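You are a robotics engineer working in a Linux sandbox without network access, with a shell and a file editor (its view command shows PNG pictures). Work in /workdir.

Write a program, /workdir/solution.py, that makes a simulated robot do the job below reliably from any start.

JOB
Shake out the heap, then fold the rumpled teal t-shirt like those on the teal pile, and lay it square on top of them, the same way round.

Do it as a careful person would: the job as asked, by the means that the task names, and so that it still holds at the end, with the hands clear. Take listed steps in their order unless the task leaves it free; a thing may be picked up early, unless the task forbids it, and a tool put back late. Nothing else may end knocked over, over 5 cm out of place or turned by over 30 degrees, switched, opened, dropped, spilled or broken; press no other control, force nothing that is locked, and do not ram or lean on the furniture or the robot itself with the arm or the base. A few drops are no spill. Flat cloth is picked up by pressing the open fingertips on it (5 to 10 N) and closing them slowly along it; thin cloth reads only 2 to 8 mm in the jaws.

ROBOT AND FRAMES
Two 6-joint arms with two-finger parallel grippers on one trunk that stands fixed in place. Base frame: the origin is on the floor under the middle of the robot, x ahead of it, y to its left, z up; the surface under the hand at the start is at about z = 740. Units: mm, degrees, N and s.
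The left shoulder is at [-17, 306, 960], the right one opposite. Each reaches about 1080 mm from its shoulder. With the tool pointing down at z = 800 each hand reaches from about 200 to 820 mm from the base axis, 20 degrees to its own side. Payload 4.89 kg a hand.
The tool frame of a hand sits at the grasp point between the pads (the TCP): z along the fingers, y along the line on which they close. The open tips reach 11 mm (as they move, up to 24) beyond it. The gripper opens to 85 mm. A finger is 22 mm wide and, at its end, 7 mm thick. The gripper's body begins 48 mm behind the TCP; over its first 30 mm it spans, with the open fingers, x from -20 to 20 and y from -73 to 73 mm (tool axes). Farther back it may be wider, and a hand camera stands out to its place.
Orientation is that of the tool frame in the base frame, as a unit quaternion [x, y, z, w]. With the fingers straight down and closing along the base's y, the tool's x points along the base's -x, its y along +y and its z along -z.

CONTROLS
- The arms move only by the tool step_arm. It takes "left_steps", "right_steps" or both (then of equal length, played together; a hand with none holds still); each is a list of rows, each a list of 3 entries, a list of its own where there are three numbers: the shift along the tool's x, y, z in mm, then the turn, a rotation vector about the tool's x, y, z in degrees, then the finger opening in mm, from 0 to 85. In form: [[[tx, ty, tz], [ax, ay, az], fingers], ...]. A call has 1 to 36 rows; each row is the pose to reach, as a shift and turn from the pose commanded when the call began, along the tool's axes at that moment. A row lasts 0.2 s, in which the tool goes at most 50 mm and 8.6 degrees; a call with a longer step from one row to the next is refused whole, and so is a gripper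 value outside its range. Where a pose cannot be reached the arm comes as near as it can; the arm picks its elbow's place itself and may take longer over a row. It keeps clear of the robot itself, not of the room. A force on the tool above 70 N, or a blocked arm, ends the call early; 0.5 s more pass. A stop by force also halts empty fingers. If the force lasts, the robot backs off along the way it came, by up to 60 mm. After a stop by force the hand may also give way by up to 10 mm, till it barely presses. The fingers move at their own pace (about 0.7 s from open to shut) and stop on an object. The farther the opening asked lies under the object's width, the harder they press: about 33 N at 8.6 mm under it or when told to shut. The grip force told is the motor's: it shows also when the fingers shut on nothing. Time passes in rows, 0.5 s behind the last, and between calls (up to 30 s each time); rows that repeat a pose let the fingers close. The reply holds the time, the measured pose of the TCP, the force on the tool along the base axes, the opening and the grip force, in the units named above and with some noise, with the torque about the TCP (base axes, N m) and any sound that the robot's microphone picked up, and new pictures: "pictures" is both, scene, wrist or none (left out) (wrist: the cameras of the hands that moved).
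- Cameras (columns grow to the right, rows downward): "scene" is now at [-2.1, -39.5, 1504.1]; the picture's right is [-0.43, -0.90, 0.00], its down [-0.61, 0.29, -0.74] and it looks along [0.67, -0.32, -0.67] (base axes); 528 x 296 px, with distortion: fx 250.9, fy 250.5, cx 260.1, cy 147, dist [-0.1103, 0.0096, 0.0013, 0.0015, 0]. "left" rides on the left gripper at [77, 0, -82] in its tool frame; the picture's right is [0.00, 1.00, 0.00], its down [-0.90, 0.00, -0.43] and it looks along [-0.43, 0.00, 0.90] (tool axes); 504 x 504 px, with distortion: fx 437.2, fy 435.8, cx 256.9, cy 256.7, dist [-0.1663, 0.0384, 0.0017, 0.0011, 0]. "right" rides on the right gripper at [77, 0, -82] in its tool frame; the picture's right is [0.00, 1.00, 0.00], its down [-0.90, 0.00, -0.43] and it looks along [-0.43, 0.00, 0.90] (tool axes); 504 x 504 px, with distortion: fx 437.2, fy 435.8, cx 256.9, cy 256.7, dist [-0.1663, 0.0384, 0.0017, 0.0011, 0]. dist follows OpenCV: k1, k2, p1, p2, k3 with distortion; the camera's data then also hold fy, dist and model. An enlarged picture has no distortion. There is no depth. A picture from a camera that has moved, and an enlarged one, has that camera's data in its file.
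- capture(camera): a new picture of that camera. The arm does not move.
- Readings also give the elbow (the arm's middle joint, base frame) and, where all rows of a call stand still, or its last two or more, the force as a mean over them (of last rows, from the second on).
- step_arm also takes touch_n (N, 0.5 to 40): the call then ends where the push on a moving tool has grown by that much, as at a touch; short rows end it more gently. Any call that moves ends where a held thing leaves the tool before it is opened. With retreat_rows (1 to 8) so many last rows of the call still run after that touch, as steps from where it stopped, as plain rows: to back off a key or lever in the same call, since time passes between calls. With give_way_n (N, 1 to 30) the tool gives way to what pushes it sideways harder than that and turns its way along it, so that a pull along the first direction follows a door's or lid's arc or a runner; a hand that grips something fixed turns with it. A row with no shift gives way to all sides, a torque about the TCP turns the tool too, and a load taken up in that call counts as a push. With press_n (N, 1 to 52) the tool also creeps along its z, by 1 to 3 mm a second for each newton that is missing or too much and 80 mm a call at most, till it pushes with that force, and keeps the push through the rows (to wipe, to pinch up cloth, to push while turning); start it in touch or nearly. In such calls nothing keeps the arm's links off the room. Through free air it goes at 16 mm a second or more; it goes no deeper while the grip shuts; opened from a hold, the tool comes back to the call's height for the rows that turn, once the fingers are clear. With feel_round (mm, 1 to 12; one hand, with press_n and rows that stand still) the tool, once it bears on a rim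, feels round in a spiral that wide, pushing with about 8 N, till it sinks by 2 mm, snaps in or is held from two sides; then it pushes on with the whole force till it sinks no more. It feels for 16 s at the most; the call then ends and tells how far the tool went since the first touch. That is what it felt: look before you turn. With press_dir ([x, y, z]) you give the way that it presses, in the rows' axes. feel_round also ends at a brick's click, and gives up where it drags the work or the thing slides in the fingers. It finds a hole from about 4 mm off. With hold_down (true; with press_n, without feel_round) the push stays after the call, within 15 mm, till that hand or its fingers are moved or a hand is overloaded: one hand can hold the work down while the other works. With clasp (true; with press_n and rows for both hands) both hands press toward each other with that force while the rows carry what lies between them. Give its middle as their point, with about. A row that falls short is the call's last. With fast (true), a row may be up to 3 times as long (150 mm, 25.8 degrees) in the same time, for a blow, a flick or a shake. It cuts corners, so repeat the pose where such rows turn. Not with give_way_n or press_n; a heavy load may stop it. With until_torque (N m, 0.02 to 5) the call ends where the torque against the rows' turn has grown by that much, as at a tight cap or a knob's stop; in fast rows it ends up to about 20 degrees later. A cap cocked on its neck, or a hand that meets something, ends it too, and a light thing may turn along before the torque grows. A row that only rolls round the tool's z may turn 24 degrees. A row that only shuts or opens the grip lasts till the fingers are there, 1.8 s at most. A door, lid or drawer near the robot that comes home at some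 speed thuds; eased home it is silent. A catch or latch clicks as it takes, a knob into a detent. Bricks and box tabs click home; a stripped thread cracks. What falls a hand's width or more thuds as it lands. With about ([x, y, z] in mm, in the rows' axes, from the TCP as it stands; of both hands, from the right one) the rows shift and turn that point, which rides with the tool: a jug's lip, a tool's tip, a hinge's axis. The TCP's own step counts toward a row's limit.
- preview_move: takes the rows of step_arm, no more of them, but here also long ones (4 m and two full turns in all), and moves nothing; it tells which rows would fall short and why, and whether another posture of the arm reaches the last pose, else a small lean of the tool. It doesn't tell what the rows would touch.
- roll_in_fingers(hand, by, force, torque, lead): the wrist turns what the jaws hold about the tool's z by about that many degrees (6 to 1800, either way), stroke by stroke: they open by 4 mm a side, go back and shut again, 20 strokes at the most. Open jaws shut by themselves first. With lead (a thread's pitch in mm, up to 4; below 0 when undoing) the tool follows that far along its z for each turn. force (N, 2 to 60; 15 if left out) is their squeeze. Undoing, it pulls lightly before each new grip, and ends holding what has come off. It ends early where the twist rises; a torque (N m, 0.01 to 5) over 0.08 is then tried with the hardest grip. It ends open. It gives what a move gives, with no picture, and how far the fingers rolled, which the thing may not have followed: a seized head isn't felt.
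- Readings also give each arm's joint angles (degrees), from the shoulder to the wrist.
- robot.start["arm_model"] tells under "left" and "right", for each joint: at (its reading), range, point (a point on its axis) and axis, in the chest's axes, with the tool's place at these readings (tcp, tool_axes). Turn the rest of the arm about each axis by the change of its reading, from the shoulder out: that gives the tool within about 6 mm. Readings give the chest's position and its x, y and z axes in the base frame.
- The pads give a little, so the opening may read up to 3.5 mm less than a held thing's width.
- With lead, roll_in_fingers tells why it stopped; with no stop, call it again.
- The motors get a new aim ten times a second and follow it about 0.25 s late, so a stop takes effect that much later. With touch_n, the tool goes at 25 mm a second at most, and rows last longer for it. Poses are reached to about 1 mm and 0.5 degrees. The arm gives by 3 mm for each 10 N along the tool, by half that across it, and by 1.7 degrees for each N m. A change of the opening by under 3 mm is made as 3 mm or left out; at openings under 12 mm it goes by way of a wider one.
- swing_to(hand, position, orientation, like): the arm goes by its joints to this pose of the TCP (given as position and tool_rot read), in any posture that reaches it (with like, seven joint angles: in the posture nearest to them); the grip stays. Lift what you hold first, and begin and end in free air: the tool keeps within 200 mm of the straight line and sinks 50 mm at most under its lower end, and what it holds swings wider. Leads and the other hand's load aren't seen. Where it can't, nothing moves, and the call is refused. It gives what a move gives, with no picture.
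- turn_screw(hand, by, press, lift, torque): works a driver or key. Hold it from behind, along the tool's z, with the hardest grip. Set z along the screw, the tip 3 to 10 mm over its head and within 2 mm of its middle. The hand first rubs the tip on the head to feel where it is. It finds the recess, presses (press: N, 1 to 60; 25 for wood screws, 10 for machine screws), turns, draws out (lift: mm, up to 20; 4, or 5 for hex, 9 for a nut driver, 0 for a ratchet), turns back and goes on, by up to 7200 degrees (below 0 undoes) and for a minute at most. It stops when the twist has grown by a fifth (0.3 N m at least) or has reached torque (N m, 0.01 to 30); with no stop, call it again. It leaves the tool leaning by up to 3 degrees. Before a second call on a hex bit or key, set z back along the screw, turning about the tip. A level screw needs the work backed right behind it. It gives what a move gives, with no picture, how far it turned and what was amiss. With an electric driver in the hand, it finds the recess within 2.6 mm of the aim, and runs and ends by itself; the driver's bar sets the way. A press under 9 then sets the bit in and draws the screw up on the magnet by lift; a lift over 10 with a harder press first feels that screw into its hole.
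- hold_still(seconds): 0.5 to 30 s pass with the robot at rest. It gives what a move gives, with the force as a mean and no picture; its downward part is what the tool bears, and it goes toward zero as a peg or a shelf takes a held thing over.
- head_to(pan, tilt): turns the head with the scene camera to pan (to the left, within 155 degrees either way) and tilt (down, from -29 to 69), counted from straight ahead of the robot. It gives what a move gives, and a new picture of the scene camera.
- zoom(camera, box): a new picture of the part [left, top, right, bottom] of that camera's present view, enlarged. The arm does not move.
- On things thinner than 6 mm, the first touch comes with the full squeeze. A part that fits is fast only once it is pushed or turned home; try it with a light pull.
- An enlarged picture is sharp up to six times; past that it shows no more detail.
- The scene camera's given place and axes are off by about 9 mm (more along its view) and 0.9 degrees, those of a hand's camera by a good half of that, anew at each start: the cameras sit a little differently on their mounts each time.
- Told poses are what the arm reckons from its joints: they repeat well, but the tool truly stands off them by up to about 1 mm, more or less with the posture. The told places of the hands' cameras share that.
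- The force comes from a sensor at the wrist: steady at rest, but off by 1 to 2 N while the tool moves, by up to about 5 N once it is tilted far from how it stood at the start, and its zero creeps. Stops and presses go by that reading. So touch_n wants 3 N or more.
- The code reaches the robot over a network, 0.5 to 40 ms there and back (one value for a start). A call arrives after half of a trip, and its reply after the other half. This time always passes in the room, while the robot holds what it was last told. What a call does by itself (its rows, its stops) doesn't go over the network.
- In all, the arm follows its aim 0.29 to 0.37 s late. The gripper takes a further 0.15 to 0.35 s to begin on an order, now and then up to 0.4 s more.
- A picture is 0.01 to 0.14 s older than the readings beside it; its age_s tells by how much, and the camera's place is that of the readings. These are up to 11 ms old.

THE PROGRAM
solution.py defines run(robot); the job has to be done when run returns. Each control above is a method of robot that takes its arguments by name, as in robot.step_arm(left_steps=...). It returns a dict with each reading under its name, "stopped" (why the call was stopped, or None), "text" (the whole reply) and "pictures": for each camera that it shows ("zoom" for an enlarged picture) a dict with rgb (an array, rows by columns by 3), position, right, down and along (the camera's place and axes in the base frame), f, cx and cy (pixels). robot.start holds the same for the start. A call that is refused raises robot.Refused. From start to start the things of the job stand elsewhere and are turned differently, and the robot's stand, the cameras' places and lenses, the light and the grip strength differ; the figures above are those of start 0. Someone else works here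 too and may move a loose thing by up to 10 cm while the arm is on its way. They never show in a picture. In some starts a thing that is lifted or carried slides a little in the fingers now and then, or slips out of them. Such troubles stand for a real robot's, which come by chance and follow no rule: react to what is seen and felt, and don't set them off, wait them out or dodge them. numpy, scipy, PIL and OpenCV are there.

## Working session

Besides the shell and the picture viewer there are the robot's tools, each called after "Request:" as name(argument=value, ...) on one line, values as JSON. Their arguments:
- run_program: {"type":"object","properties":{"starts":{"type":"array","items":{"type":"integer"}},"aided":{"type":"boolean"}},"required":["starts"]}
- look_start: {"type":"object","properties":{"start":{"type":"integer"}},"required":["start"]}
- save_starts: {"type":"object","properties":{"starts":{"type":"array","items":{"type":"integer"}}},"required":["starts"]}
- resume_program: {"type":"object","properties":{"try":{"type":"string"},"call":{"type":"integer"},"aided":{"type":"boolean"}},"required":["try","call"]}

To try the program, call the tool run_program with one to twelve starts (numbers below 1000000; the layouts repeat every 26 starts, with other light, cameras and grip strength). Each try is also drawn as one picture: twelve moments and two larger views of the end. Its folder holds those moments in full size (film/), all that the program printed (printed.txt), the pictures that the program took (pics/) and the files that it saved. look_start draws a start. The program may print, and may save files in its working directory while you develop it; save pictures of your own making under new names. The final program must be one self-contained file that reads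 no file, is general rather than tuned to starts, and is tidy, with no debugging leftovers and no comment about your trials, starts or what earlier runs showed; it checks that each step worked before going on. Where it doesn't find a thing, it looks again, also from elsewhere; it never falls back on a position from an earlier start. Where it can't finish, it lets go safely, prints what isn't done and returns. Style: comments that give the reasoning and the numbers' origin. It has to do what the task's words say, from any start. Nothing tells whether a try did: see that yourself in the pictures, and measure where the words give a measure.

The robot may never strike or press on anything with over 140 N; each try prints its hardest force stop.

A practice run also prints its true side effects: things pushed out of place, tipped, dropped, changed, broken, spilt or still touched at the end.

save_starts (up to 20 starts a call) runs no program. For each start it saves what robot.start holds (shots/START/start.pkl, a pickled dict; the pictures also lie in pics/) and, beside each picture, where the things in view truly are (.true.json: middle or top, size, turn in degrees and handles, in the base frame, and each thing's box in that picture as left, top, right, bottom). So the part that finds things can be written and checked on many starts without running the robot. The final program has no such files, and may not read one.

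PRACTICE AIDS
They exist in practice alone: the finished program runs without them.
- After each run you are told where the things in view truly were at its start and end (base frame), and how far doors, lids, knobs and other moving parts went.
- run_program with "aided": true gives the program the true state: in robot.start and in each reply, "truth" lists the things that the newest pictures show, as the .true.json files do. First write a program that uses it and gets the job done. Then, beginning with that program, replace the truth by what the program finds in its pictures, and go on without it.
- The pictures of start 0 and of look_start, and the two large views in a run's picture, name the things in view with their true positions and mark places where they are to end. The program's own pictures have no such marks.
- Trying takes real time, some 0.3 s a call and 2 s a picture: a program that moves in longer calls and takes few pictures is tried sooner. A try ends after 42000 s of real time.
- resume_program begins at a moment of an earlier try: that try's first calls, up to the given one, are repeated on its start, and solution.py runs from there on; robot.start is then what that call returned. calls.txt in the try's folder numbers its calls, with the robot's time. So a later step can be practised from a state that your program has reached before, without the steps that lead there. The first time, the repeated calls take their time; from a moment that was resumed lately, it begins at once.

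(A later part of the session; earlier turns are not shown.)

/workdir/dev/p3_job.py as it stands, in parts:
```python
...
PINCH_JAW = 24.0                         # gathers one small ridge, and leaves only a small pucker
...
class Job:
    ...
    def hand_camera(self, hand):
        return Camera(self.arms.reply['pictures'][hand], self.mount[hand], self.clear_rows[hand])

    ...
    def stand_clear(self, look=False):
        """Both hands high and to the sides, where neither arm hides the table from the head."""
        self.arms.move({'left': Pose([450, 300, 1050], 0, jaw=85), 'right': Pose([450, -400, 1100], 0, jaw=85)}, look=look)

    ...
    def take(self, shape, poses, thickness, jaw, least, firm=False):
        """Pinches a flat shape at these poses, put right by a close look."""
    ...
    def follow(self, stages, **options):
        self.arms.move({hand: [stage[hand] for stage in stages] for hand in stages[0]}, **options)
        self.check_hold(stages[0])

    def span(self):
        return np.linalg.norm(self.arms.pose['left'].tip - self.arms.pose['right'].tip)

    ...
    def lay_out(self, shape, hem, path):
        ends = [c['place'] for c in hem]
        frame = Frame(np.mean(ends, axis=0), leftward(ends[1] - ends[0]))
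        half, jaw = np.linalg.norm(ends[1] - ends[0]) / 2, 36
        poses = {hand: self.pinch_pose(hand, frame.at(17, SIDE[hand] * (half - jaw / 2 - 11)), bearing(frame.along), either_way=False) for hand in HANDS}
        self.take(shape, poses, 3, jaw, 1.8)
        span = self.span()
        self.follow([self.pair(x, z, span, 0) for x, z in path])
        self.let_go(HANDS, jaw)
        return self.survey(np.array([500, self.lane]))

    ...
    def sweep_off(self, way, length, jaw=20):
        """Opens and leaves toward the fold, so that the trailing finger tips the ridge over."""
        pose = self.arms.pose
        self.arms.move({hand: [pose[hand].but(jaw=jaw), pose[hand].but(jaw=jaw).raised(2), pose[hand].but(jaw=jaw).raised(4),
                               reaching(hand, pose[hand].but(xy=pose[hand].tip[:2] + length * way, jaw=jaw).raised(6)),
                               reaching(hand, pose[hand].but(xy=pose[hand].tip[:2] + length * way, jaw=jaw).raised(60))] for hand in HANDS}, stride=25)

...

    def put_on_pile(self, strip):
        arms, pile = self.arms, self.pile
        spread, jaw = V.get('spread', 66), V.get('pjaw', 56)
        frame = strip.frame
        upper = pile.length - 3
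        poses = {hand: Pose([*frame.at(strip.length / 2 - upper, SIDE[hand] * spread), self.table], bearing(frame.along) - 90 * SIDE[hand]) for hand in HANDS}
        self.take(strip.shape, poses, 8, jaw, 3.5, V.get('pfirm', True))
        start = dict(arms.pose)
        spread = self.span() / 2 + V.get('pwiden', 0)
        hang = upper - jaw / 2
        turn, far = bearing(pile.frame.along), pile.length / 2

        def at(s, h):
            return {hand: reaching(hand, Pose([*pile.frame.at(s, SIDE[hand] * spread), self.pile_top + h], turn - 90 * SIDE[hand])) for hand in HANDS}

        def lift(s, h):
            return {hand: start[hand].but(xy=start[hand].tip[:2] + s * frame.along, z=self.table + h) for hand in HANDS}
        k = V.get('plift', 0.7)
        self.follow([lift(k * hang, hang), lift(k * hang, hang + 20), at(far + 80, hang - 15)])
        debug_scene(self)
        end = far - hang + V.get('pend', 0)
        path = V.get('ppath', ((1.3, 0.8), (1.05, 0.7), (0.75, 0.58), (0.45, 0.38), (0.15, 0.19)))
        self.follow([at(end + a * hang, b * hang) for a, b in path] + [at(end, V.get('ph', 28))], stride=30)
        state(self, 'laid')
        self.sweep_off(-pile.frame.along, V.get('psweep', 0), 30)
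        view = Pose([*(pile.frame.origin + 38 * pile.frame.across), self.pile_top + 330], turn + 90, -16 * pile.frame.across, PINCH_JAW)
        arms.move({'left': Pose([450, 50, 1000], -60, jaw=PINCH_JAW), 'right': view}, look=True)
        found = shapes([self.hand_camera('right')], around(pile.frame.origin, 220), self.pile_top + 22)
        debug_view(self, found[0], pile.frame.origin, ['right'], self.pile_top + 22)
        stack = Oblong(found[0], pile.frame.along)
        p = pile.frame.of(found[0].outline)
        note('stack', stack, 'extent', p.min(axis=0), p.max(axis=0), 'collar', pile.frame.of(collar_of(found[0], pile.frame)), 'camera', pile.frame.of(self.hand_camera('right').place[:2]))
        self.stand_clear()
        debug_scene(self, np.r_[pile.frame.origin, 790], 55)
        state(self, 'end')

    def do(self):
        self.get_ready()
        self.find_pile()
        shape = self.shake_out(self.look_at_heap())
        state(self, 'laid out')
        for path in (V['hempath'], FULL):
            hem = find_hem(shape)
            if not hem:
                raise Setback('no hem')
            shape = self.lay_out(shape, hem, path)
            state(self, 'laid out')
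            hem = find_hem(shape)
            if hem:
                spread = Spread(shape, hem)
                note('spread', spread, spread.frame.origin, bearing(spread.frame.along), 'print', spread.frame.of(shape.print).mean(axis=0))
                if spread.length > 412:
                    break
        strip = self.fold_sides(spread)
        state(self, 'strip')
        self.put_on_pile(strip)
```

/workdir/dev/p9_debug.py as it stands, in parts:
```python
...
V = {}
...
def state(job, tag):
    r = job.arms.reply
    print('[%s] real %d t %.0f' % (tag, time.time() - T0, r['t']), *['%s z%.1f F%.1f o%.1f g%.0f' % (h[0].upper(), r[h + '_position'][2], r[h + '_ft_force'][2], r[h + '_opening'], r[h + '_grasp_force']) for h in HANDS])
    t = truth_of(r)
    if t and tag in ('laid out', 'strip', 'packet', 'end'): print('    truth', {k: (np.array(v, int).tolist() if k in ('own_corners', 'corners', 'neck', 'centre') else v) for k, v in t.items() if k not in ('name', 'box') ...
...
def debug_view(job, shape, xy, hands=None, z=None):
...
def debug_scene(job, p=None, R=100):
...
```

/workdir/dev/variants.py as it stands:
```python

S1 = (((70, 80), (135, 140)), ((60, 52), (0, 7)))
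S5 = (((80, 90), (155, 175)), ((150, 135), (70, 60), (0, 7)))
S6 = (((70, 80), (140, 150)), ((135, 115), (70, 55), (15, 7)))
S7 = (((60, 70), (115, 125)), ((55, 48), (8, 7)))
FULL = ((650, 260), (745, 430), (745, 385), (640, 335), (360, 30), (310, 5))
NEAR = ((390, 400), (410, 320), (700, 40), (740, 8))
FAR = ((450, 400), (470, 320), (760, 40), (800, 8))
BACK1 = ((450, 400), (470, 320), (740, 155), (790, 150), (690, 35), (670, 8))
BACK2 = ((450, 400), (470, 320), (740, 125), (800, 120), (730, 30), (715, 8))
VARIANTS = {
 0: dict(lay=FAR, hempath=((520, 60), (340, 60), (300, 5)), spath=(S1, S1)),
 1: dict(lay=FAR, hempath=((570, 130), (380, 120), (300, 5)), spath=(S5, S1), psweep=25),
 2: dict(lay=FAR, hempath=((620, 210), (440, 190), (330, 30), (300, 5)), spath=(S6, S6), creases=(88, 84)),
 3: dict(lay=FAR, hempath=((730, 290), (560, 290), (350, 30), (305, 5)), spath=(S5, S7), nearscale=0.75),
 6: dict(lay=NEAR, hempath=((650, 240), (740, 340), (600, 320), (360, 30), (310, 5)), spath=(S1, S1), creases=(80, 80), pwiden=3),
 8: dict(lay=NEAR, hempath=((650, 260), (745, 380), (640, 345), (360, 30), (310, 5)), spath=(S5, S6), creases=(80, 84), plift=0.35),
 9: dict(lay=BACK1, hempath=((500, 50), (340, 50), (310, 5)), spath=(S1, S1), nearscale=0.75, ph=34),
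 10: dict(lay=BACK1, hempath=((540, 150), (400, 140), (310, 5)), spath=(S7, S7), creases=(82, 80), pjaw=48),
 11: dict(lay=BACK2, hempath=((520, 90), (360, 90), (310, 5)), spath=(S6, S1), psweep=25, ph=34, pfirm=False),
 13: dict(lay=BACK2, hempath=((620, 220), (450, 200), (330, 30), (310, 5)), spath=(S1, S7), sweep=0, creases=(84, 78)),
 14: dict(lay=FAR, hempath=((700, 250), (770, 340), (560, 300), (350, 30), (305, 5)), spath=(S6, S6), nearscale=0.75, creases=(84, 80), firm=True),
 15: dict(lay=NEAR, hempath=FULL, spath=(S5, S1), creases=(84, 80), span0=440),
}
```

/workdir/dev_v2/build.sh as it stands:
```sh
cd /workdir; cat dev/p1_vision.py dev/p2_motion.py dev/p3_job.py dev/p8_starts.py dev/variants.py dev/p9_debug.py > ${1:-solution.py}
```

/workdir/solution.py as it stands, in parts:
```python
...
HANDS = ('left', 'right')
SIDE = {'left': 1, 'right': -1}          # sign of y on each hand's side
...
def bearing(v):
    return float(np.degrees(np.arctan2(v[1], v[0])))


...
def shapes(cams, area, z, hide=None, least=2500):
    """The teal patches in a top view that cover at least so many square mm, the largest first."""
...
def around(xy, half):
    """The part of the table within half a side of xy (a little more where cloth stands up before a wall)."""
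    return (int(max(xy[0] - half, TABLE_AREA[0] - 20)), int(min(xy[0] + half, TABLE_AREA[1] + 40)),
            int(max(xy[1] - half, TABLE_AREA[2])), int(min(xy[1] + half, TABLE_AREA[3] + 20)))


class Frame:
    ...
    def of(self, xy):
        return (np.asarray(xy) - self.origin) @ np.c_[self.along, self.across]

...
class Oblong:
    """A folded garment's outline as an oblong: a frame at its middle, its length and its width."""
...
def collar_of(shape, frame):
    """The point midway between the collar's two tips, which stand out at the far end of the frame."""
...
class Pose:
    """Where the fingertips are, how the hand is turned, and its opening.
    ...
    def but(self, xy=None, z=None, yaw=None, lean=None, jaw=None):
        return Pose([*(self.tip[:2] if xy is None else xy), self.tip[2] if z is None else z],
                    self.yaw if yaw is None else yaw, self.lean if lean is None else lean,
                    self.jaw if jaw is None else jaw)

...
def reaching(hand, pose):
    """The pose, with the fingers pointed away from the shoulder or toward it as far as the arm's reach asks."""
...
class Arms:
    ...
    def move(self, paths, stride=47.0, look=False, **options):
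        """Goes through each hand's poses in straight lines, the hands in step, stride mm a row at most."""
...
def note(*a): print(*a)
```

View /workdir/view/a.png

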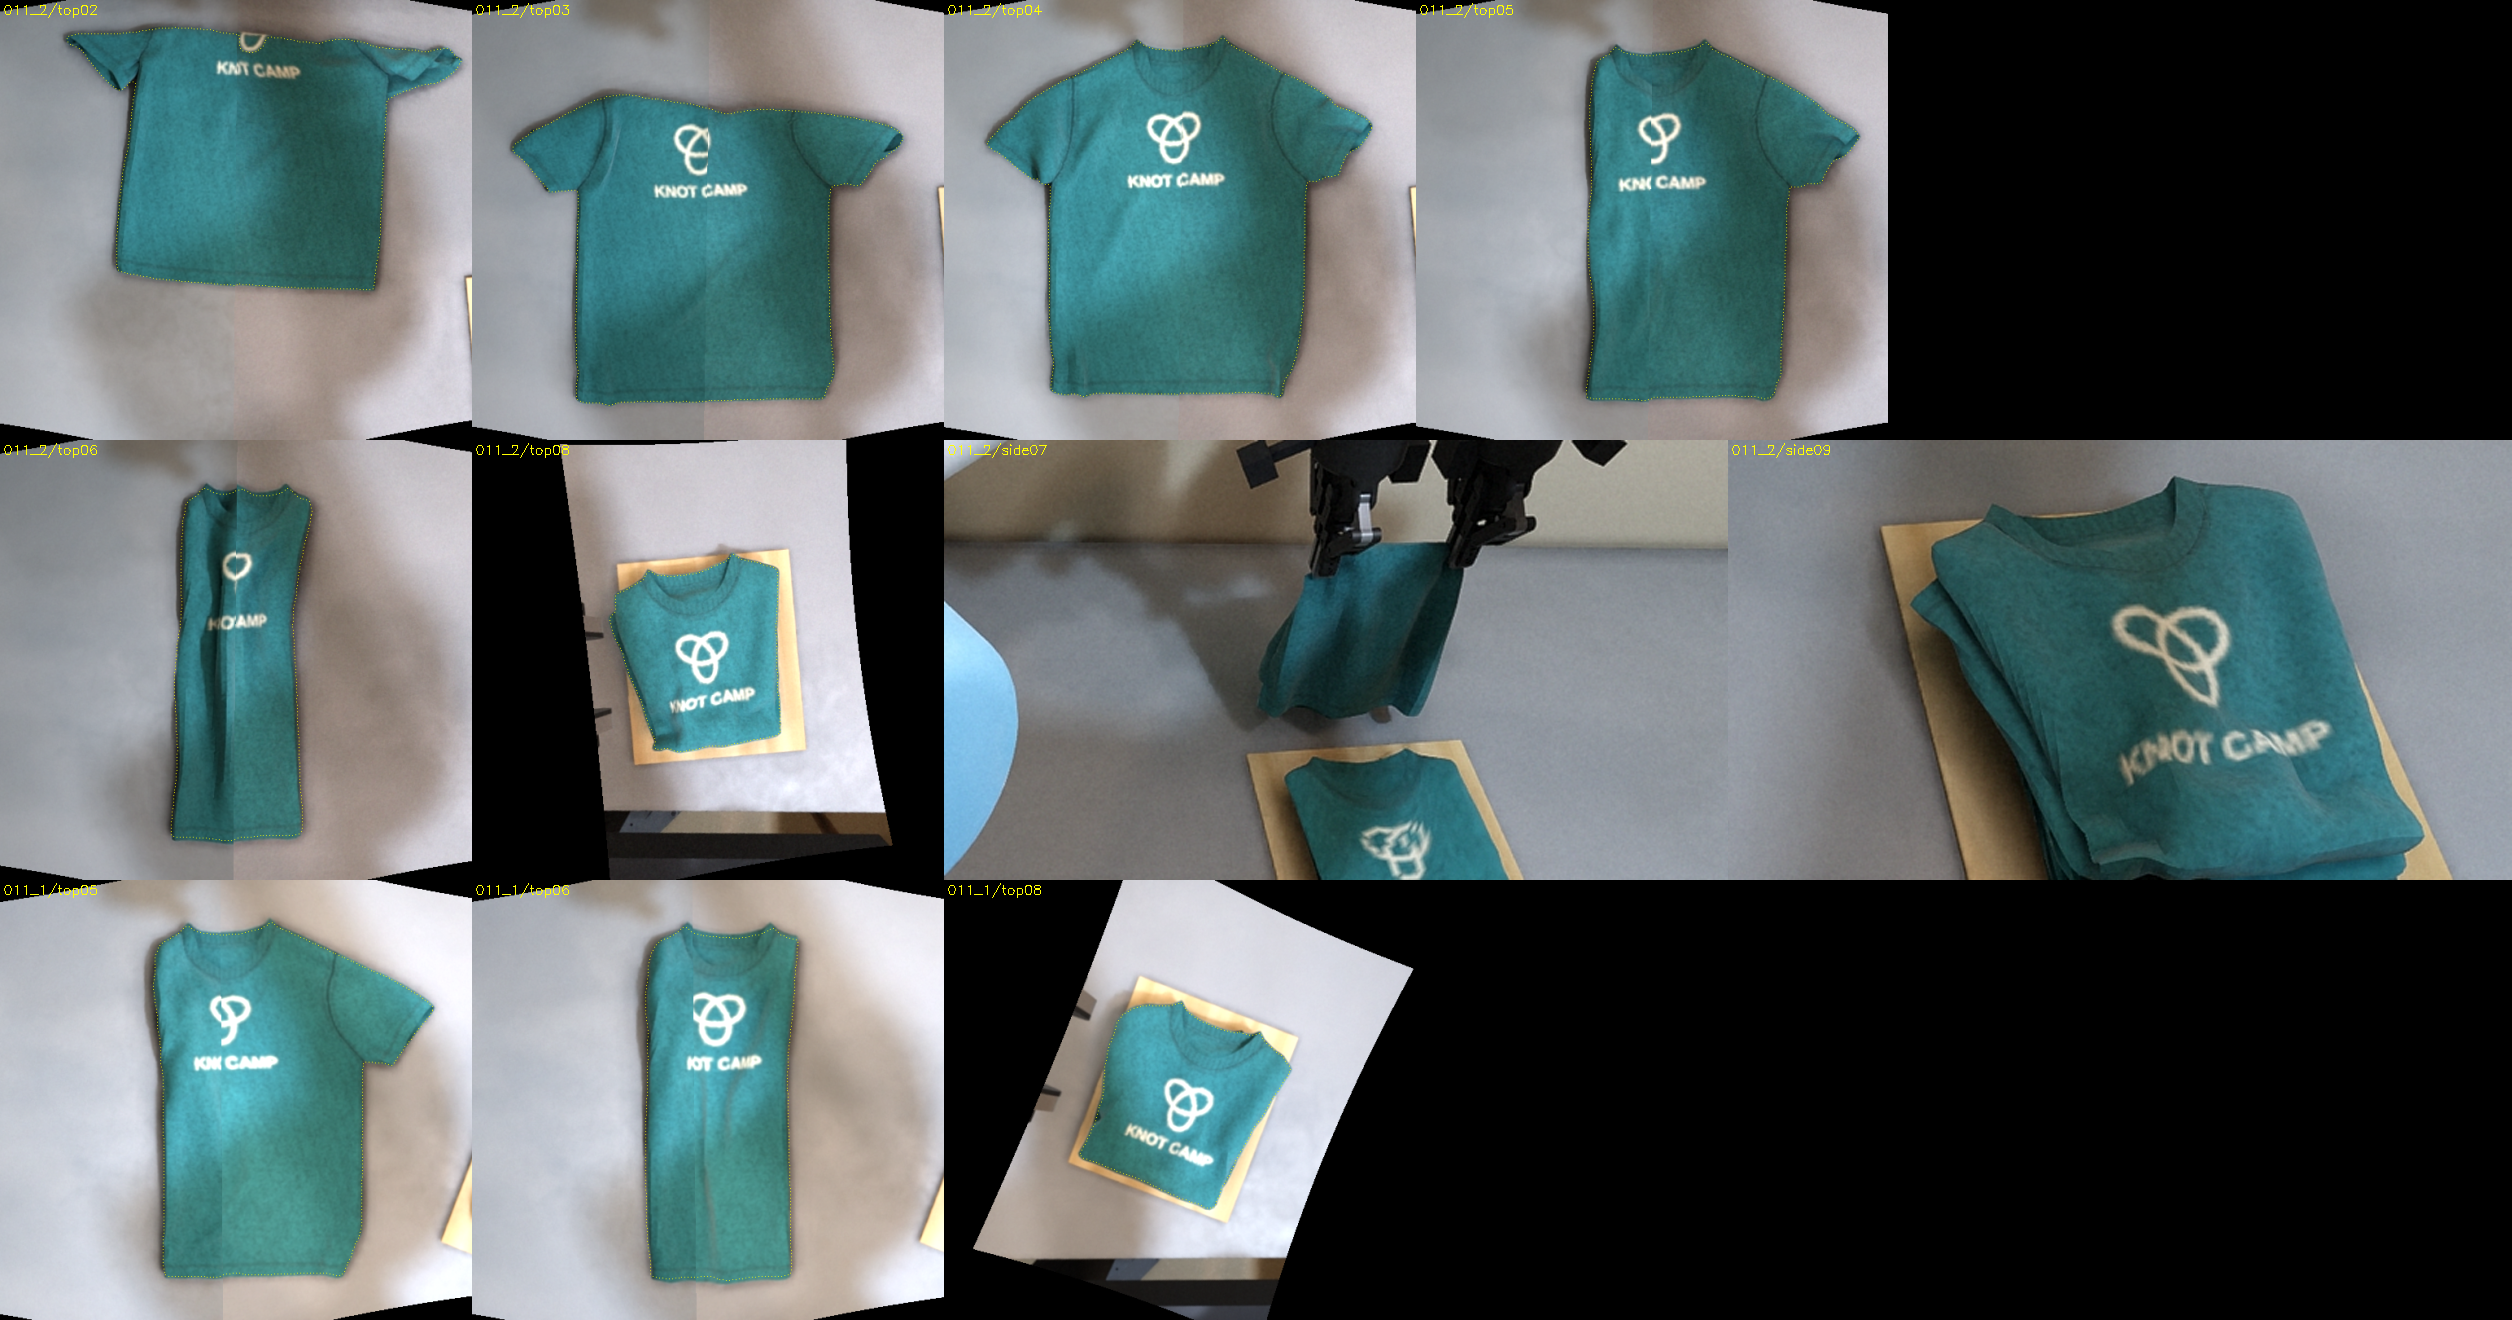

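```bash
cd /workdir; python3 - <<'E'
import re
p='dev/p3_job.py'; s=open(p).read()
s=s.replace("SIDE[hand] * (half - jaw / 2 - 11))","SIDE[hand] * (half - jaw / 2 - V.get('hemin', 18)))")
a=s.index("    def put_on_pile"); b=s.index("    def do(self)")
s=s[:a]+'''    def put_on_pile(self, strip):
        arms, pile = self.arms, self.pile
        spread, jaw, tilt = V.get('spread', 66), V.get('pjaw', 56), V.get('tilt', 0)
        frame = strip.frame
        upper = pile.length - 1
        poses = {hand: Pose([*frame.at(strip.length / 2 - upper, SIDE[hand] * spread), self.table + 11 * np.sin(np.radians(tilt))], bearing(frame.along) - 90 * SIDE[hand],
                            -SIDE[hand] * tilt * frame.across) for hand in HANDS}
        self.take(strip.shape, poses, 8, jaw, 1.8, V.get('pfirm', True))
        start = dict(arms.pose)
        spread = self.span() / 2 + V.get('pwiden', 0)
        hang = upper - jaw / 2
        turn, far = bearing(pile.frame.along), pile.length / 2
        toe = tilt + V.get('toe', 0)

        def at(s, h, lean=toe):
            return {hand: Pose([*pile.frame.at(s, SIDE[hand] * spread), self.pile_top + h], turn - 90 * SIDE[hand], -SIDE[hand] * lean * pile.frame.across) for hand in HANDS}

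        def lift(s, h):
            return {hand: start[hand].but(xy=start[hand].tip[:2] + s * frame.along + SIDE[hand] * V.get('pwiden', 0) * frame.across, z=self.table + h,
                                          lean=-SIDE[hand] * toe * frame.across) for hand in HANDS}
        k = V.get('plift', 0.7)
        end = far - hang + V.get('pend', 0)
        path = V.get('ppath', ((1.3, 0.8), (1.05, 0.7), (0.75, 0.58), (0.45, 0.38), (0.15, 0.19)))
        down = [at(end + a * hang, b * hang) for a, b in path] + [at(end, V.get('ph', 30), tilt)]
        if V.get('quick'):
            self.follow([lift(k * hang, hang), at(far + 80, hang - 15)] + down, stride=V['quick'], fast=True)
        else:
            self.follow([lift(k * hang, hang), lift(k * hang, hang + 20), at(far + 80, hang - 15)])
            debug_scene(self)
            self.follow(down, stride=30)
        state(self, 'laid')
        self.sweep_off(-pile.frame.along, V.get('psweep', 25), 30)
        self.see_stack()
        if V.get('tidy'):
            s, w, z, lean = V['tidy']
            at = lambda s, w, z: {hand: Pose([*pile.frame.at(s, SIDE[hand] * w), self.pile_top + z], turn - 90 * SIDE[hand], -SIDE[hand] * lean * pile.frame.across, V.get('tjaw', 30)) for hand in HANDS}
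            stages = [at(s, 140, 150), at(s, 140, z), at(s, 115, z), at(s, w, z), at(s, w, z), at(s, 130, z), at(s, 140, 150)]
            arms.move({hand: [stage[hand] for stage in stages] for hand in HANDS})
            self.see_stack()

    def see_stack(self):
        arms, pile = self.arms, self.pile
        turn = bearing(pile.frame.along)
        view = Pose([*(pile.frame.origin + 38 * pile.frame.across), self.pile_top + 330], turn + 90, -16 * pile.frame.across, PINCH_JAW)
        arms.move({'left': Pose([450, 50, 1000], -60, jaw=PINCH_JAW), 'right': view}, look=True)
        found = shapes([self.hand_camera('right')], around(pile.frame.origin, 220), self.pile_top + 22)
        debug_view(self, found[0], pile.frame.origin, ['right'], self.pile_top + 22)
        stack = Oblong(found[0], pile.frame.along)
        p = pile.frame.of(found[0].outline)
        note('stack', stack, 'extent', p.min(axis=0), p.max(axis=0), 'collar', pile.frame.of(collar_of(found[0], pile.frame)), 'camera', pile.frame.of(self.hand_camera('right').place[:2]))
        self.stand_clear()
        debug_scene(self, np.r_[pile.frame.origin, 790], 55)
        state(self, 'end')

'''+s[b:]
open(p,'w').write(s)
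open('dev/variants.py','w').write('''

S1 = (((70, 80), (135, 140)), ((60, 52), (0, 7)))
S5 = (((80, 90), (155, 175)), ((150, 135), (70, 60), (0, 7)))
S8 = (((90, 100), (175, 200)), ((170, 155), (80, 70), (0, 7)))
S9 = (((75, 85), (145, 158)), ((135, 120), (65, 55), (0, 7)))
FULL = ((650, 260), (745, 430), (745, 385), (640, 335), (360, 30), (310, 5))
FAR = ((450, 400), (470, 320), (760, 40), (800, 8))
P1 = ((620, 210), (440, 190), (330, 30)) + FULL
P2 = ((730, 290), (560, 290), (350, 30)) + FULL
P3 = ((730, 290), (560, 290), (480, 200)) + FULL
P4 = ((730, 290), (560, 290), (350, 30), (650, 260), (760, 400), (640, 335), (360, 30), (310, 5))
P5 = ((620, 210), (440, 190), (400, 130), (650, 260), (760, 405), (640, 335), (360, 30), (310, 5))
VARIANTS = {
 0: dict(lay=FAR, hempath=P1, spath=(S5, S5), creases=(90, 88), spread=46, tilt=2),
 1: dict(lay=FAR, hempath=P2, spath=(S5, S1), creases=(90, 88), spread=33, tilt=7),
 2: dict(lay=FAR, hempath=P3, spath=(S5, S9), creases=(90, 88), spread=55, tidy=(60, 92, 12, 0)),
 3: dict(lay=FAR, hempath=P4, spath=(S8, S5), creases=(90, 88), spread=46, tilt=2, toe=12),
 6: dict(lay=FAR, hempath=P5, spath=(S9, S9), creases=(90, 88), spread=66, toe=18, tidy=(60, 92, 12, 25)),
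 8: dict(lay=FAR, hempath=P1, spath=(S8, S9), creases=(92, 88), spread=33, tilt=7, toe=12),
 9: dict(lay=FAR, hempath=P2, spath=(S5, S5), creases=(94, 90), spread=46, tilt=2, pfirm=False),
 10: dict(lay=FAR, hempath=P3, spath=(S8, S1), creases=(90, 86), spread=50, tilt=5, pwiden=-7),
 11: dict(lay=FAR, hempath=P4, spath=(S5, S9), creases=(90, 88), spread=80, tidy=(55, 85, 14, 12)),
 13: dict(lay=FAR, hempath=P5, spath=(S5, S1), creases=(90, 88), spread=66, quick=90, tidy=(70, 88, 10, 0)),
 14: dict(lay=FAR, hempath=P1, spath=(S9, S9), creases=(94, 90), spread=39, tilt=5, pjaw=44),
 15: dict(lay=FAR, hempath=P2, spath=(S8, S5), creases=(94, 90), spread=30, tilt=8, pfirm=False),
}
''')
E
bash dev/build.sh; python3 dev/mock.py solution.py 0 1 2 6 8 13 15 2>&1 | grep -v '^ *$' | grep -E 'MOCK|Trace|Error|stack|start' | cut -c1-200
```

```text
start 0 {'lay': ((450, 400), (470, 320), (760, 40), (800, 8)), 'hempath': ((620, 210), (440, 190), (330, 30), (650, 260), (745, 430), (745, 385), (640, 335), (360, 30), (310, 5)), 'spath': ((((80, 90)
stack 177 x 215 mm at (401, -273), turned 4.8, taper 0, overhang 1, fill 0.97 extent [-108.2  -90.9] [107.6  88.1] collar [105.8  -2.9] camera [ 0.1 -4.3]
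start 1 {'lay': ((450, 400), (470, 320), (760, 40), (800, 8)), 'hempath': ((730, 290), (560, 290), (350, 30), (650, 260), (745, 430), (745, 385), (640, 335), (360, 30), (310, 5)), 'spath': ((((80, 90)
   MOCK reach/wall left [ 618. -306.  998.] 836.0 [ 644. -112. 1233.]
   MOCK reach/wall left [ 609. -303.  985.] 824.0 [ 636. -109. 1221.]
stack 176 x 214 mm at (423, -274), turned -19.9, taper 1, overhang 1, fill 0.97 extent [-108.5  -91.2] [106.9  87.8] collar [105.3  -2.2] camera [ 0.1 -4.4]
start 2 {'lay': ((450, 400), (470, 320), (760, 40), (800, 8)), 'hempath': ((730, 290), (560, 290), (480, 200), (650, 260), (745, 430), (745, 385), (640, 335), (360, 30), (310, 5)), 'spath': ((((80, 90
stack 177 x 215 mm at (413, -309), turned 7.0, taper 1, overhang 1, fill 0.97 extent [-108.4  -90.9] [107.3  87.7] collar [105.9  -1.9] camera [ 0.2 -4.4]
stack 177 x 215 mm at (413, -309), turned 7.0, taper 1, overhang 1, fill 0.97 extent [-108.4  -90.9] [107.3  87.7] collar [105.9  -1.9] camera [ 0.2 -4.4]
start 6 {'lay': ((450, 400), (470, 320), (760, 40), (800, 8)), 'hempath': ((620, 210), (440, 190), (400, 130), (650, 260), (760, 405), (640, 335), (360, 30), (310, 5)), 'spath': ((((75, 85), (145, 158
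stack 177 x 214 mm at (417, -271), turned 22.0, taper 0, overhang 1, fill 0.97 extent [-108.6  -90.5] [106.9  88.5] collar [105.4  -0.5] camera [ 0.2 -4.3]
stack 177 x 214 mm at (417, -271), turned 22.0, taper 0, overhang 1, fill 0.97 extent [-108.6  -90.5] [106.9  88.5] collar [105.4  -0.5] camera [ 0.2 -4.3]
start 8 {'lay': ((450, 400), (470, 320), (760, 40), (800, 8)), 'hempath': ((620, 210), (440, 190), (330, 30), (650, 260), (745, 430), (745, 385), (640, 335), (360, 30), (310, 5)), 'spath': ((((90, 100
   MOCK reach/wall left [ 601. -375.  997.] 840.0 [ 641. -133. 1208.]
   MOCK reach/wall left [ 592. -373.  984.] 829.0 [ 632. -131. 1196.]
   MOCK reach/wall left [ 582. -370.  972.] 817.0 [ 623. -129. 1183.]
stack 177 x 214 mm at (403, -367), turned -13.9, taper 1, overhang 1, fill 0.97 extent [-108.6  -91.2] [106.7  87.7] collar [105.2  -2.2] camera [ 0.2 -4.4]
start 13 {'lay': ((450, 400), (470, 320), (760, 40), (800, 8)), 'hempath': ((620, 210), (440, 190), (400, 130), (650, 260), (760, 405), (640, 335), (360, 30), (310, 5)), 'spath': ((((80, 90), (155, 17
stack 177 x 215 mm at (458, -242), turned 2.0, taper -0, overhang 1, fill 0.97 extent [-108.4  -90.9] [107.4  88. ] collar [105.7  -1.9] camera [ 0.2 -4.4]
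stack 177 x 215 mm at (458, -242), turned 2.0, taper -0, overhang 1, fill 0.97 extent [-108.4  -90.9] [107.4  88. ] collar [105.7  -1.9] camera [ 0.2 -4.4]
start 15 {'lay': ((450, 400), (470, 320), (760, 40), (800, 8)), 'hempath': ((730, 290), (560, 290), (350, 30), (650, 260), (745, 430), (745, 385), (640, 335), (360, 30), (310, 5)), 'spath': ((((90, 10
stack 177 x 215 mm at (401, -288), turned 4.0, taper -0, overhang 1, fill 0.97 extent [-108.3  -90.7] [107.6  88.1] collar [105.8  -1.7] camera [ 0.1 -4.3]
```

```bash
cd /workdir; python3 - <<'E'
p='dev/p3_job.py'; s=open(p).read()
s=s.replace("return {hand: Pose([*pile.frame.at(s, SIDE[hand] * spread), self.pile_top + h], turn - 90 * SIDE[hand], -SIDE[hand] * lean * pile.frame.across) for hand in HANDS}","return {hand: reaching(hand, Pose([*pile.frame.at(s, SIDE[hand] * spread), self.pile_top + h], turn - 90 * SIDE[hand], -SIDE[hand] * lean * pile.frame.across)) for hand in HANDS}")
open(p,'w').write(s)
E
bash dev/build.sh; python3 dev/mock.py solution.py 0 1 2 3 6 8 9 10 11 13 14 15 2>&1 | grep -v '^ *$' | grep -E 'MOCK|Trace|Error|start' | cut -c1-100
```

```text
start 0 {'lay': ((450, 400), (470, 320), (760, 40), (800, 8)), 'hempath': ((620, 210), (440, 190), (
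start 1 {'lay': ((450, 400), (470, 320), (760, 40), (800, 8)), 'hempath': ((730, 290), (560, 290), (
start 2 {'lay': ((450, 400), (470, 320), (760, 40), (800, 8)), 'hempath': ((730, 290), (560, 290), (
start 3 {'lay': ((450, 400), (470, 320), (760, 40), (800, 8)), 'hempath': ((730, 290), (560, 290), (
start 6 {'lay': ((450, 400), (470, 320), (760, 40), (800, 8)), 'hempath': ((620, 210), (440, 190), (
start 8 {'lay': ((450, 400), (470, 320), (760, 40), (800, 8)), 'hempath': ((620, 210), (440, 190), (
start 9 {'lay': ((450, 400), (470, 320), (760, 40), (800, 8)), 'hempath': ((730, 290), (560, 290), (
start 10 {'lay': ((450, 400), (470, 320), (760, 40), (800, 8)), 'hempath': ((730, 290), (560, 290), 
start 11 {'lay': ((450, 400), (470, 320), (760, 40), (800, 8)), 'hempath': ((730, 290), (560, 290), 
start 13 {'lay': ((450, 400), (470, 320), (760, 40), (800, 8)), 'hempath': ((620, 210), (440, 190), 
start 14 {'lay': ((450, 400), (470, 320), (760, 40), (800, 8)), 'hempath': ((620, 210), (440, 190), 
start 15 {'lay': ((450, 400), (470, 320), (760, 40), (800, 8)), 'hempath': ((730, 290), (560, 290), 
```

Request:
run_program(starts=[0,1,2,3,6,8,9,10,11,13,14,15], aided=true)

```text
start 0: the program ran to its end; ended at 147 s after 53 calls; force stops 0; side effects: none; picture: runs/013_start0/film.png
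truly, at the start (base frame, mm): teal t-shirt middle [752.0, -382.0, 772.0], its own corners (two of the hem, then the upper outer ends) [[673.0, -377.0, 741.0], [746.0, -378.0, 741.0], [789.0, -486.0, 741.0], [707.0, -299.0, 741.0]], the middle of its top edge [833.0, -415.0, 745.0], 20% lying open; folded teal t-shirt middle [401.0, -273.0, 777.0], turned -85.0 degrees; folded teal t-shirt middle [403.0, -279.0, 756.0], turned -88.0 degrees; shirt board middle [401.0, -278.0, 743.0], turned -87.0 degrees
truly, at the end (base frame, mm): teal t-shirt middle [393.0, -277.0, 799.0], its own corners (two of the hem, then the upper outer ends) [[470.0, -220.0, 799.0], [481.0, -309.0, 799.0], [451.0, -254.0, 805.0], [447.0, -269.0, 794.0]], the middle of its top edge [506.0, -286.0, 787.0], 31% lying open; folded teal t-shirt middle [387.0, -273.0, 777.0], turned -86.0 degrees; folded teal t-shirt middle [403.0, -279.0, 756.0], turned -88.0 degrees; shirt board middle [401.0, -278.0, 743.0], turned -87.0 degrees

start 1: the program ran to its end; ended at 78 s after 29 calls; force stops 0; side effects: none; picture: runs/013_start1/film.png
truly, at the start (base frame, mm): teal t-shirt middle [669.0, -367.0, 772.0], its own corners (two of the hem, then the upper outer ends) [[590.0, -372.0, 741.0], [662.0, -363.0, 741.0], [719.0, -465.0, 741.0], [613.0, -290.0, 741.0]], the middle of its top edge [753.0, -389.0, 745.0], 21% lying open; folded teal t-shirt middle [423.0, -274.0, 777.0], turned -110.0 degrees; folded teal t-shirt middle [418.0, -279.0, 756.0], turned -113.0 degrees; shirt board middle [420.0, -278.0, 743.0], turned -111.0 degrees
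truly, at the end (base frame, mm): teal t-shirt middle [513.0, 109.0, 746.0], its own corners (two of the hem, then the upper outer ends) [[302.0, 217.0, 744.0], [297.0, -40.0, 742.0], [653.0, -50.0, 763.0], [587.0, 293.0, 747.0]], the middle of its top edge [704.0, 100.0, 744.0], 87% lying open; folded teal t-shirt middle [423.0, -274.0, 777.0], turned -110.0 degrees; folded teal t-shirt middle [418.0, -279.0, 756.0], turned -113.0 degrees; shirt board middle [420.0, -278.0, 743.0], turned -111.0 degrees

start 2: the program ran to its end; ended at 162 s after 58 calls; force stops 0; side effects: none; picture: runs/013_start2/film.png
truly, at the start (base frame, mm): teal t-shirt middle [672.0, -384.0, 772.0], its own corners (two of the hem, then the upper outer ends) [[593.0, -375.0, 741.0], [665.0, -380.0, 741.0], [703.0, -490.0, 741.0], [631.0, -299.0, 741.0]], the middle of its top edge [750.0, -422.0, 745.0], 21% lying open; folded teal t-shirt middle [413.0, -309.0, 777.0], turned -83.0 degrees; folded teal t-shirt middle [415.0, -313.0, 756.0], turned -86.0 degrees; shirt board middle [412.0, -314.0, 743.0], turned -85.0 degrees
truly, at the end (base frame, mm): teal t-shirt middle [403.0, -313.0, 800.0], its own corners (two of the hem, then the upper outer ends) [[481.0, -245.0, 797.0], [489.0, -352.0, 797.0], [468.0, -297.0, 803.0], [437.0, -293.0, 798.0]], the middle of its top edge [521.0, -308.0, 789.0], 29% lying open; folded teal t-shirt middle [413.0, -309.0, 777.0], turned -83.0 degrees; folded teal t-shirt middle [415.0, -313.0, 756.0], turned -86.0 degrees; shirt board middle [412.0, -314.0, 743.0], turned -85.0 degrees

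start 3: the program ran to its end; ended at 150 s after 54 calls; force stops 0; side effects: none; picture: runs/013_start3/film.png
truly, at the start (base frame, mm): teal t-shirt middle [696.0, -459.0, 772.0], its own corners (two of the hem, then the upper outer ends) [[621.0, -433.0, 741.0], [691.0, -453.0, 741.0], [705.0, -569.0, 741.0], [674.0, -367.0, 741.0]], the middle of its top edge [765.0, -511.0, 745.0], 21% lying open; folded teal t-shirt middle [427.0, -343.0, 777.0], turned -87.0 degrees; folded teal t-shirt middle [428.0, -350.0, 756.0], turned -90.0 degrees; shirt board middle [426.0, -348.0, 743.0], turned -88.0 degrees
truly, at the end (base frame, mm): teal t-shirt middle [419.0, -346.0, 802.0], its own corners (two of the hem, then the upper outer ends) [[503.0, -326.0, 799.0], [500.0, -355.0, 803.0], [480.0, -308.0, 809.0], [445.0, -364.0, 809.0]], the middle of its top edge [535.0, -334.0, 789.0], 27% lying open; folded teal t-shirt middle [427.0, -343.0, 777.0], turned -87.0 degrees; folded teal t-shirt middle [428.0, -350.0, 756.0], turned -90.0 degrees; shirt board middle [426.0, -348.0, 743.0], turned -88.0 degrees

start 6: the program ran to its end; ended at 153 s after 56 calls; force stops 0; side effects: none; picture: runs/013_start6/film.png
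truly, at the start (base frame, mm): teal t-shirt middle [724.0, -357.0, 772.0], its own corners (two of the hem, then the upper outer ends) [[645.0, -345.0, 741.0], [718.0, -352.0, 741.0], [752.0, -463.0, 741.0], [686.0, -270.0, 741.0]], the middle of its top edge [801.0, -396.0, 745.0], 21% lying open; folded teal t-shirt middle [417.0, -271.0, 777.0], turned -68.0 degrees; folded teal t-shirt middle [420.0, -278.0, 756.0], turned -71.0 degrees; shirt board middle [418.0, -276.0, 743.0], turned -70.0 degrees
truly, at the end (base frame, mm): teal t-shirt middle [405.0, -278.0, 801.0], its own corners (two of the hem, then the upper outer ends) [[475.0, -219.0, 798.0], [510.0, -297.0, 798.0], [446.0, -236.0, 805.0], [452.0, -259.0, 798.0]], the middle of its top edge [514.0, -248.0, 789.0], 29% lying open; folded teal t-shirt middle [417.0, -271.0, 777.0], turned -68.0 degrees; folded teal t-shirt middle [420.0, -278.0, 756.0], turned -71.0 degrees; shirt board middle [418.0, -276.0, 743.0], turned -70.0 degrees

start 8: the program ran to its end; ended at 149 s after 53 calls; force stops 0; side effects: none; picture: runs/013_start8/film.png
truly, at the start (base frame, mm): teal t-shirt middle [732.0, -418.0, 772.0], its own corners (two of the hem, then the upper outer ends) [[653.0, -407.0, 741.0], [726.0, -413.0, 741.0], [762.0, -524.0, 741.0], [692.0, -332.0, 741.0]], the middle of its top edge [810.0, -456.0, 745.0], 21% lying open; folded teal t-shirt middle [403.0, -367.0, 777.0], turned -104.0 degrees; folded teal t-shirt middle [399.0, -377.0, 756.0], turned -107.0 degrees; shirt board middle [401.0, -372.0, 743.0], turned -105.0 degrees
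truly, at the end (base frame, mm): teal t-shirt middle [406.0, -374.0, 799.0], its own corners (two of the hem, then the upper outer ends) [[496.0, -349.0, 799.0], [467.0, -475.0, 786.0], [481.0, -440.0, 797.0], [435.0, -383.0, 806.0]], the middle of its top edge [508.0, -392.0, 782.0], 31% lying open; folded teal t-shirt middle [387.0, -361.0, 777.0], turned -104.0 degrees; folded teal t-shirt middle [399.0, -377.0, 756.0], turned -107.0 degrees; shirt board middle [401.0, -372.0, 743.0], turned -105.0 degrees

start 9: the program ran to its end; ended at 153 s after 54 calls; force stops 0; side effects: none; picture: runs/013_start9/film.png
truly, at the start (base frame, mm): teal t-shirt middle [751.0, -403.0, 772.0], its own corners (two of the hem, then the upper outer ends) [[674.0, -386.0, 741.0], [746.0, -398.0, 741.0], [772.0, -511.0, 741.0], [719.0, -314.0, 741.0]], the middle of its top edge [826.0, -448.0, 745.0], 21% lying open; folded teal t-shirt middle [412.0, -303.0, 777.0], turned -98.0 degrees; folded teal t-shirt middle [410.0, -317.0, 756.0], turned -100.0 degrees; shirt board middle [411.0, -308.0, 743.0], turned -99.0 degrees
truly, at the end (base frame, mm): teal t-shirt middle [398.0, -302.0, 800.0], its own corners (two of the hem, then the upper outer ends) [[495.0, -248.0, 798.0], [479.0, -371.0, 803.0], [448.0, -291.0, 805.0], [439.0, -322.0, 793.0]], the middle of its top edge [514.0, -315.0, 789.0], 30% lying open; folded teal t-shirt middle [412.0, -303.0, 777.0], turned -98.0 degrees; folded teal t-shirt middle [410.0, -317.0, 756.0], turned -100.0 degrees; shirt board middle [411.0, -308.0, 743.0], turned -99.0 degrees

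start 10: the program ran to its end; ended at 155 s after 54 calls; force stops 0; side effects: none; picture: runs/013_start10/film.png
truly, at the start (base frame, mm): teal t-shirt middle [761.0, -390.0, 772.0], its own corners (two of the hem, then the upper outer ends) [[682.0, -396.0, 741.0], [754.0, -386.0, 741.0], [813.0, -487.0, 741.0], [704.0, -314.0, 741.0]], the middle of its top edge [845.0, -410.0, 745.0], 21% lying open; folded teal t-shirt middle [431.0, -284.0, 777.0], turned -84.0 degrees; folded teal t-shirt middle [433.0, -289.0, 756.0], turned -87.0 degrees; shirt board middle [431.0, -289.0, 743.0], turned -86.0 degrees
truly, at the end (base frame, mm): teal t-shirt middle [417.0, -289.0, 802.0], its own corners (two of the hem, then the upper outer ends) [[498.0, -243.0, 799.0], [508.0, -330.0, 797.0], [468.0, -305.0, 801.0], [450.0, -304.0, 801.0]], the middle of its top edge [531.0, -284.0, 789.0], 27% lying open; folded teal t-shirt middle [431.0, -284.0, 777.0], turned -84.0 degrees; folded teal t-shirt middle [433.0, -289.0, 756.0], turned -87.0 degrees; shirt board middle [431.0, -289.0, 743.0], turned -86.0 degrees

start 11: the program ran to its end; ended at 170 s after 58 calls; force stops 0; side effects: none; picture: runs/013_start11/film.png
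truly, at the start (base frame, mm): teal t-shirt middle [732.0, -434.0, 772.0], its own corners (two of the hem, then the upper outer ends) [[653.0, -427.0, 741.0], [726.0, -430.0, 741.0], [767.0, -539.0, 741.0], [689.0, -350.0, 741.0]], the middle of its top edge [812.0, -469.0, 745.0], 21% lying open; folded teal t-shirt middle [436.0, -293.0, 777.0], turned -84.0 degrees; folded teal t-shirt middle [438.0, -298.0, 756.0], turned -87.0 degrees; shirt board middle [435.0, -298.0, 743.0], turned -86.0 degrees
truly, at the end (base frame, mm): teal t-shirt middle [428.0, -294.0, 800.0], its own corners (two of the hem, then the upper outer ends) [[505.0, -189.0, 794.0], [514.0, -342.0, 801.0], [498.0, -278.0, 799.0], [450.0, -286.0, 796.0]], the middle of its top edge [544.0, -290.0, 802.0], 31% lying open; folded teal t-shirt middle [432.0, -293.0, 777.0], turned -85.0 degrees; folded teal t-shirt middle [438.0, -298.0, 756.0], turned -87.0 degrees; shirt board middle [435.0, -298.0, 743.0], turned -86.0 degrees

start 13: the program ran to its end; ended at 152 s after 54 calls; force stops 0; side effects: none; picture: runs/013_start13/film.png
truly, at the start (base frame, mm): teal t-shirt middle [710.0, -346.0, 772.0], its own corners (two of the hem, then the upper outer ends) [[633.0, -328.0, 741.0], [705.0, -341.0, 741.0], [730.0, -455.0, 741.0], [679.0, -257.0, 741.0]], the middle of its top edge [784.0, -392.0, 745.0], 21% lying open; folded teal t-shirt middle [458.0, -242.0, 777.0], turned -88.0 degrees; folded teal t-shirt middle [457.0, -250.0, 756.0], turned -91.0 degrees; shirt board middle [456.0, -247.0, 743.0], turned -89.0 degrees
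truly, at the end (base frame, mm): teal t-shirt middle [447.0, -244.0, 799.0], its own corners (two of the hem, then the upper outer ends) [[519.0, -174.0, 799.0], [532.0, -290.0, 796.0], [500.0, -245.0, 797.0], [520.0, -251.0, 795.0]], the middle of its top edge [566.0, -249.0, 789.0], 31% lying open; folded teal t-shirt middle [456.0, -247.0, 777.0], turned -87.0 degrees; folded teal t-shirt middle [457.0, -250.0, 756.0], turned -91.0 degrees; shirt board middle [456.0, -247.0, 743.0], turned -89.0 degrees

start 14: the program ran to its end; ended at 155 s after 54 calls; force stops 0; side effects: none; picture: runs/013_start14/film.png
truly, at the start (base frame, mm): teal t-shirt middle [653.0, -448.0, 772.0], its own corners (two of the hem, then the upper outer ends) [[573.0, -447.0, 741.0], [646.0, -444.0, 741.0], [695.0, -550.0, 741.0], [603.0, -367.0, 741.0]], the middle of its top edge [735.0, -477.0, 745.0], 20% lying open; folded teal t-shirt middle [397.0, -297.0, 777.0], turned -83.0 degrees; folded teal t-shirt middle [399.0, -301.0, 756.0], turned -85.0 degrees; shirt board middle [396.0, -302.0, 743.0], turned -84.0 degrees
truly, at the end (base frame, mm): teal t-shirt middle [389.0, -305.0, 800.0], its own corners (two of the hem, then the upper outer ends) [[463.0, -248.0, 799.0], [474.0, -339.0, 798.0], [463.0, -286.0, 794.0], [416.0, -297.0, 798.0]], the middle of its top edge [502.0, -296.0, 789.0], 30% lying open; folded teal t-shirt middle [397.0, -297.0, 777.0], turned -83.0 degrees; folded teal t-shirt middle [399.0, -301.0, 756.0], turned -85.0 degrees; shirt board middle [396.0, -302.0, 743.0], turned -84.0 degrees

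start 15: the program ran to its end; ended at 149 s after 54 calls; force stops 0; side effects: none; picture: runs/013_start15/film.png
truly, at the start (base frame, mm): teal t-shirt middle [754.0, -437.0, 772.0], its own corners (two of the hem, then the upper outer ends) [[675.0, -429.0, 741.0], [748.0, -433.0, 741.0], [787.0, -543.0, 741.0], [713.0, -353.0, 741.0]], the middle of its top edge [833.0, -474.0, 745.0], 20% lying open; folded teal t-shirt middle [401.0, -288.0, 777.0], turned -86.0 degrees; folded teal t-shirt middle [403.0, -294.0, 756.0], turned -89.0 degrees; shirt board middle [400.0, -293.0, 743.0], turned -88.0 degrees
truly, at the end (base frame, mm): teal t-shirt middle [396.0, -290.0, 800.0], its own corners (two of the hem, then the upper outer ends) [[482.0, -223.0, 794.0], [472.0, -323.0, 798.0], [448.0, -253.0, 806.0], [443.0, -303.0, 799.0]], the middle of its top edge [508.0, -295.0, 776.0], 29% lying open; folded teal t-shirt middle [386.0, -289.0, 777.0], turned -87.0 degrees; folded teal t-shirt middle [403.0, -294.0, 756.0], turned -89.0 degrees; shirt board middle [400.0, -293.0, 743.0], turned -88.0 degrees
```

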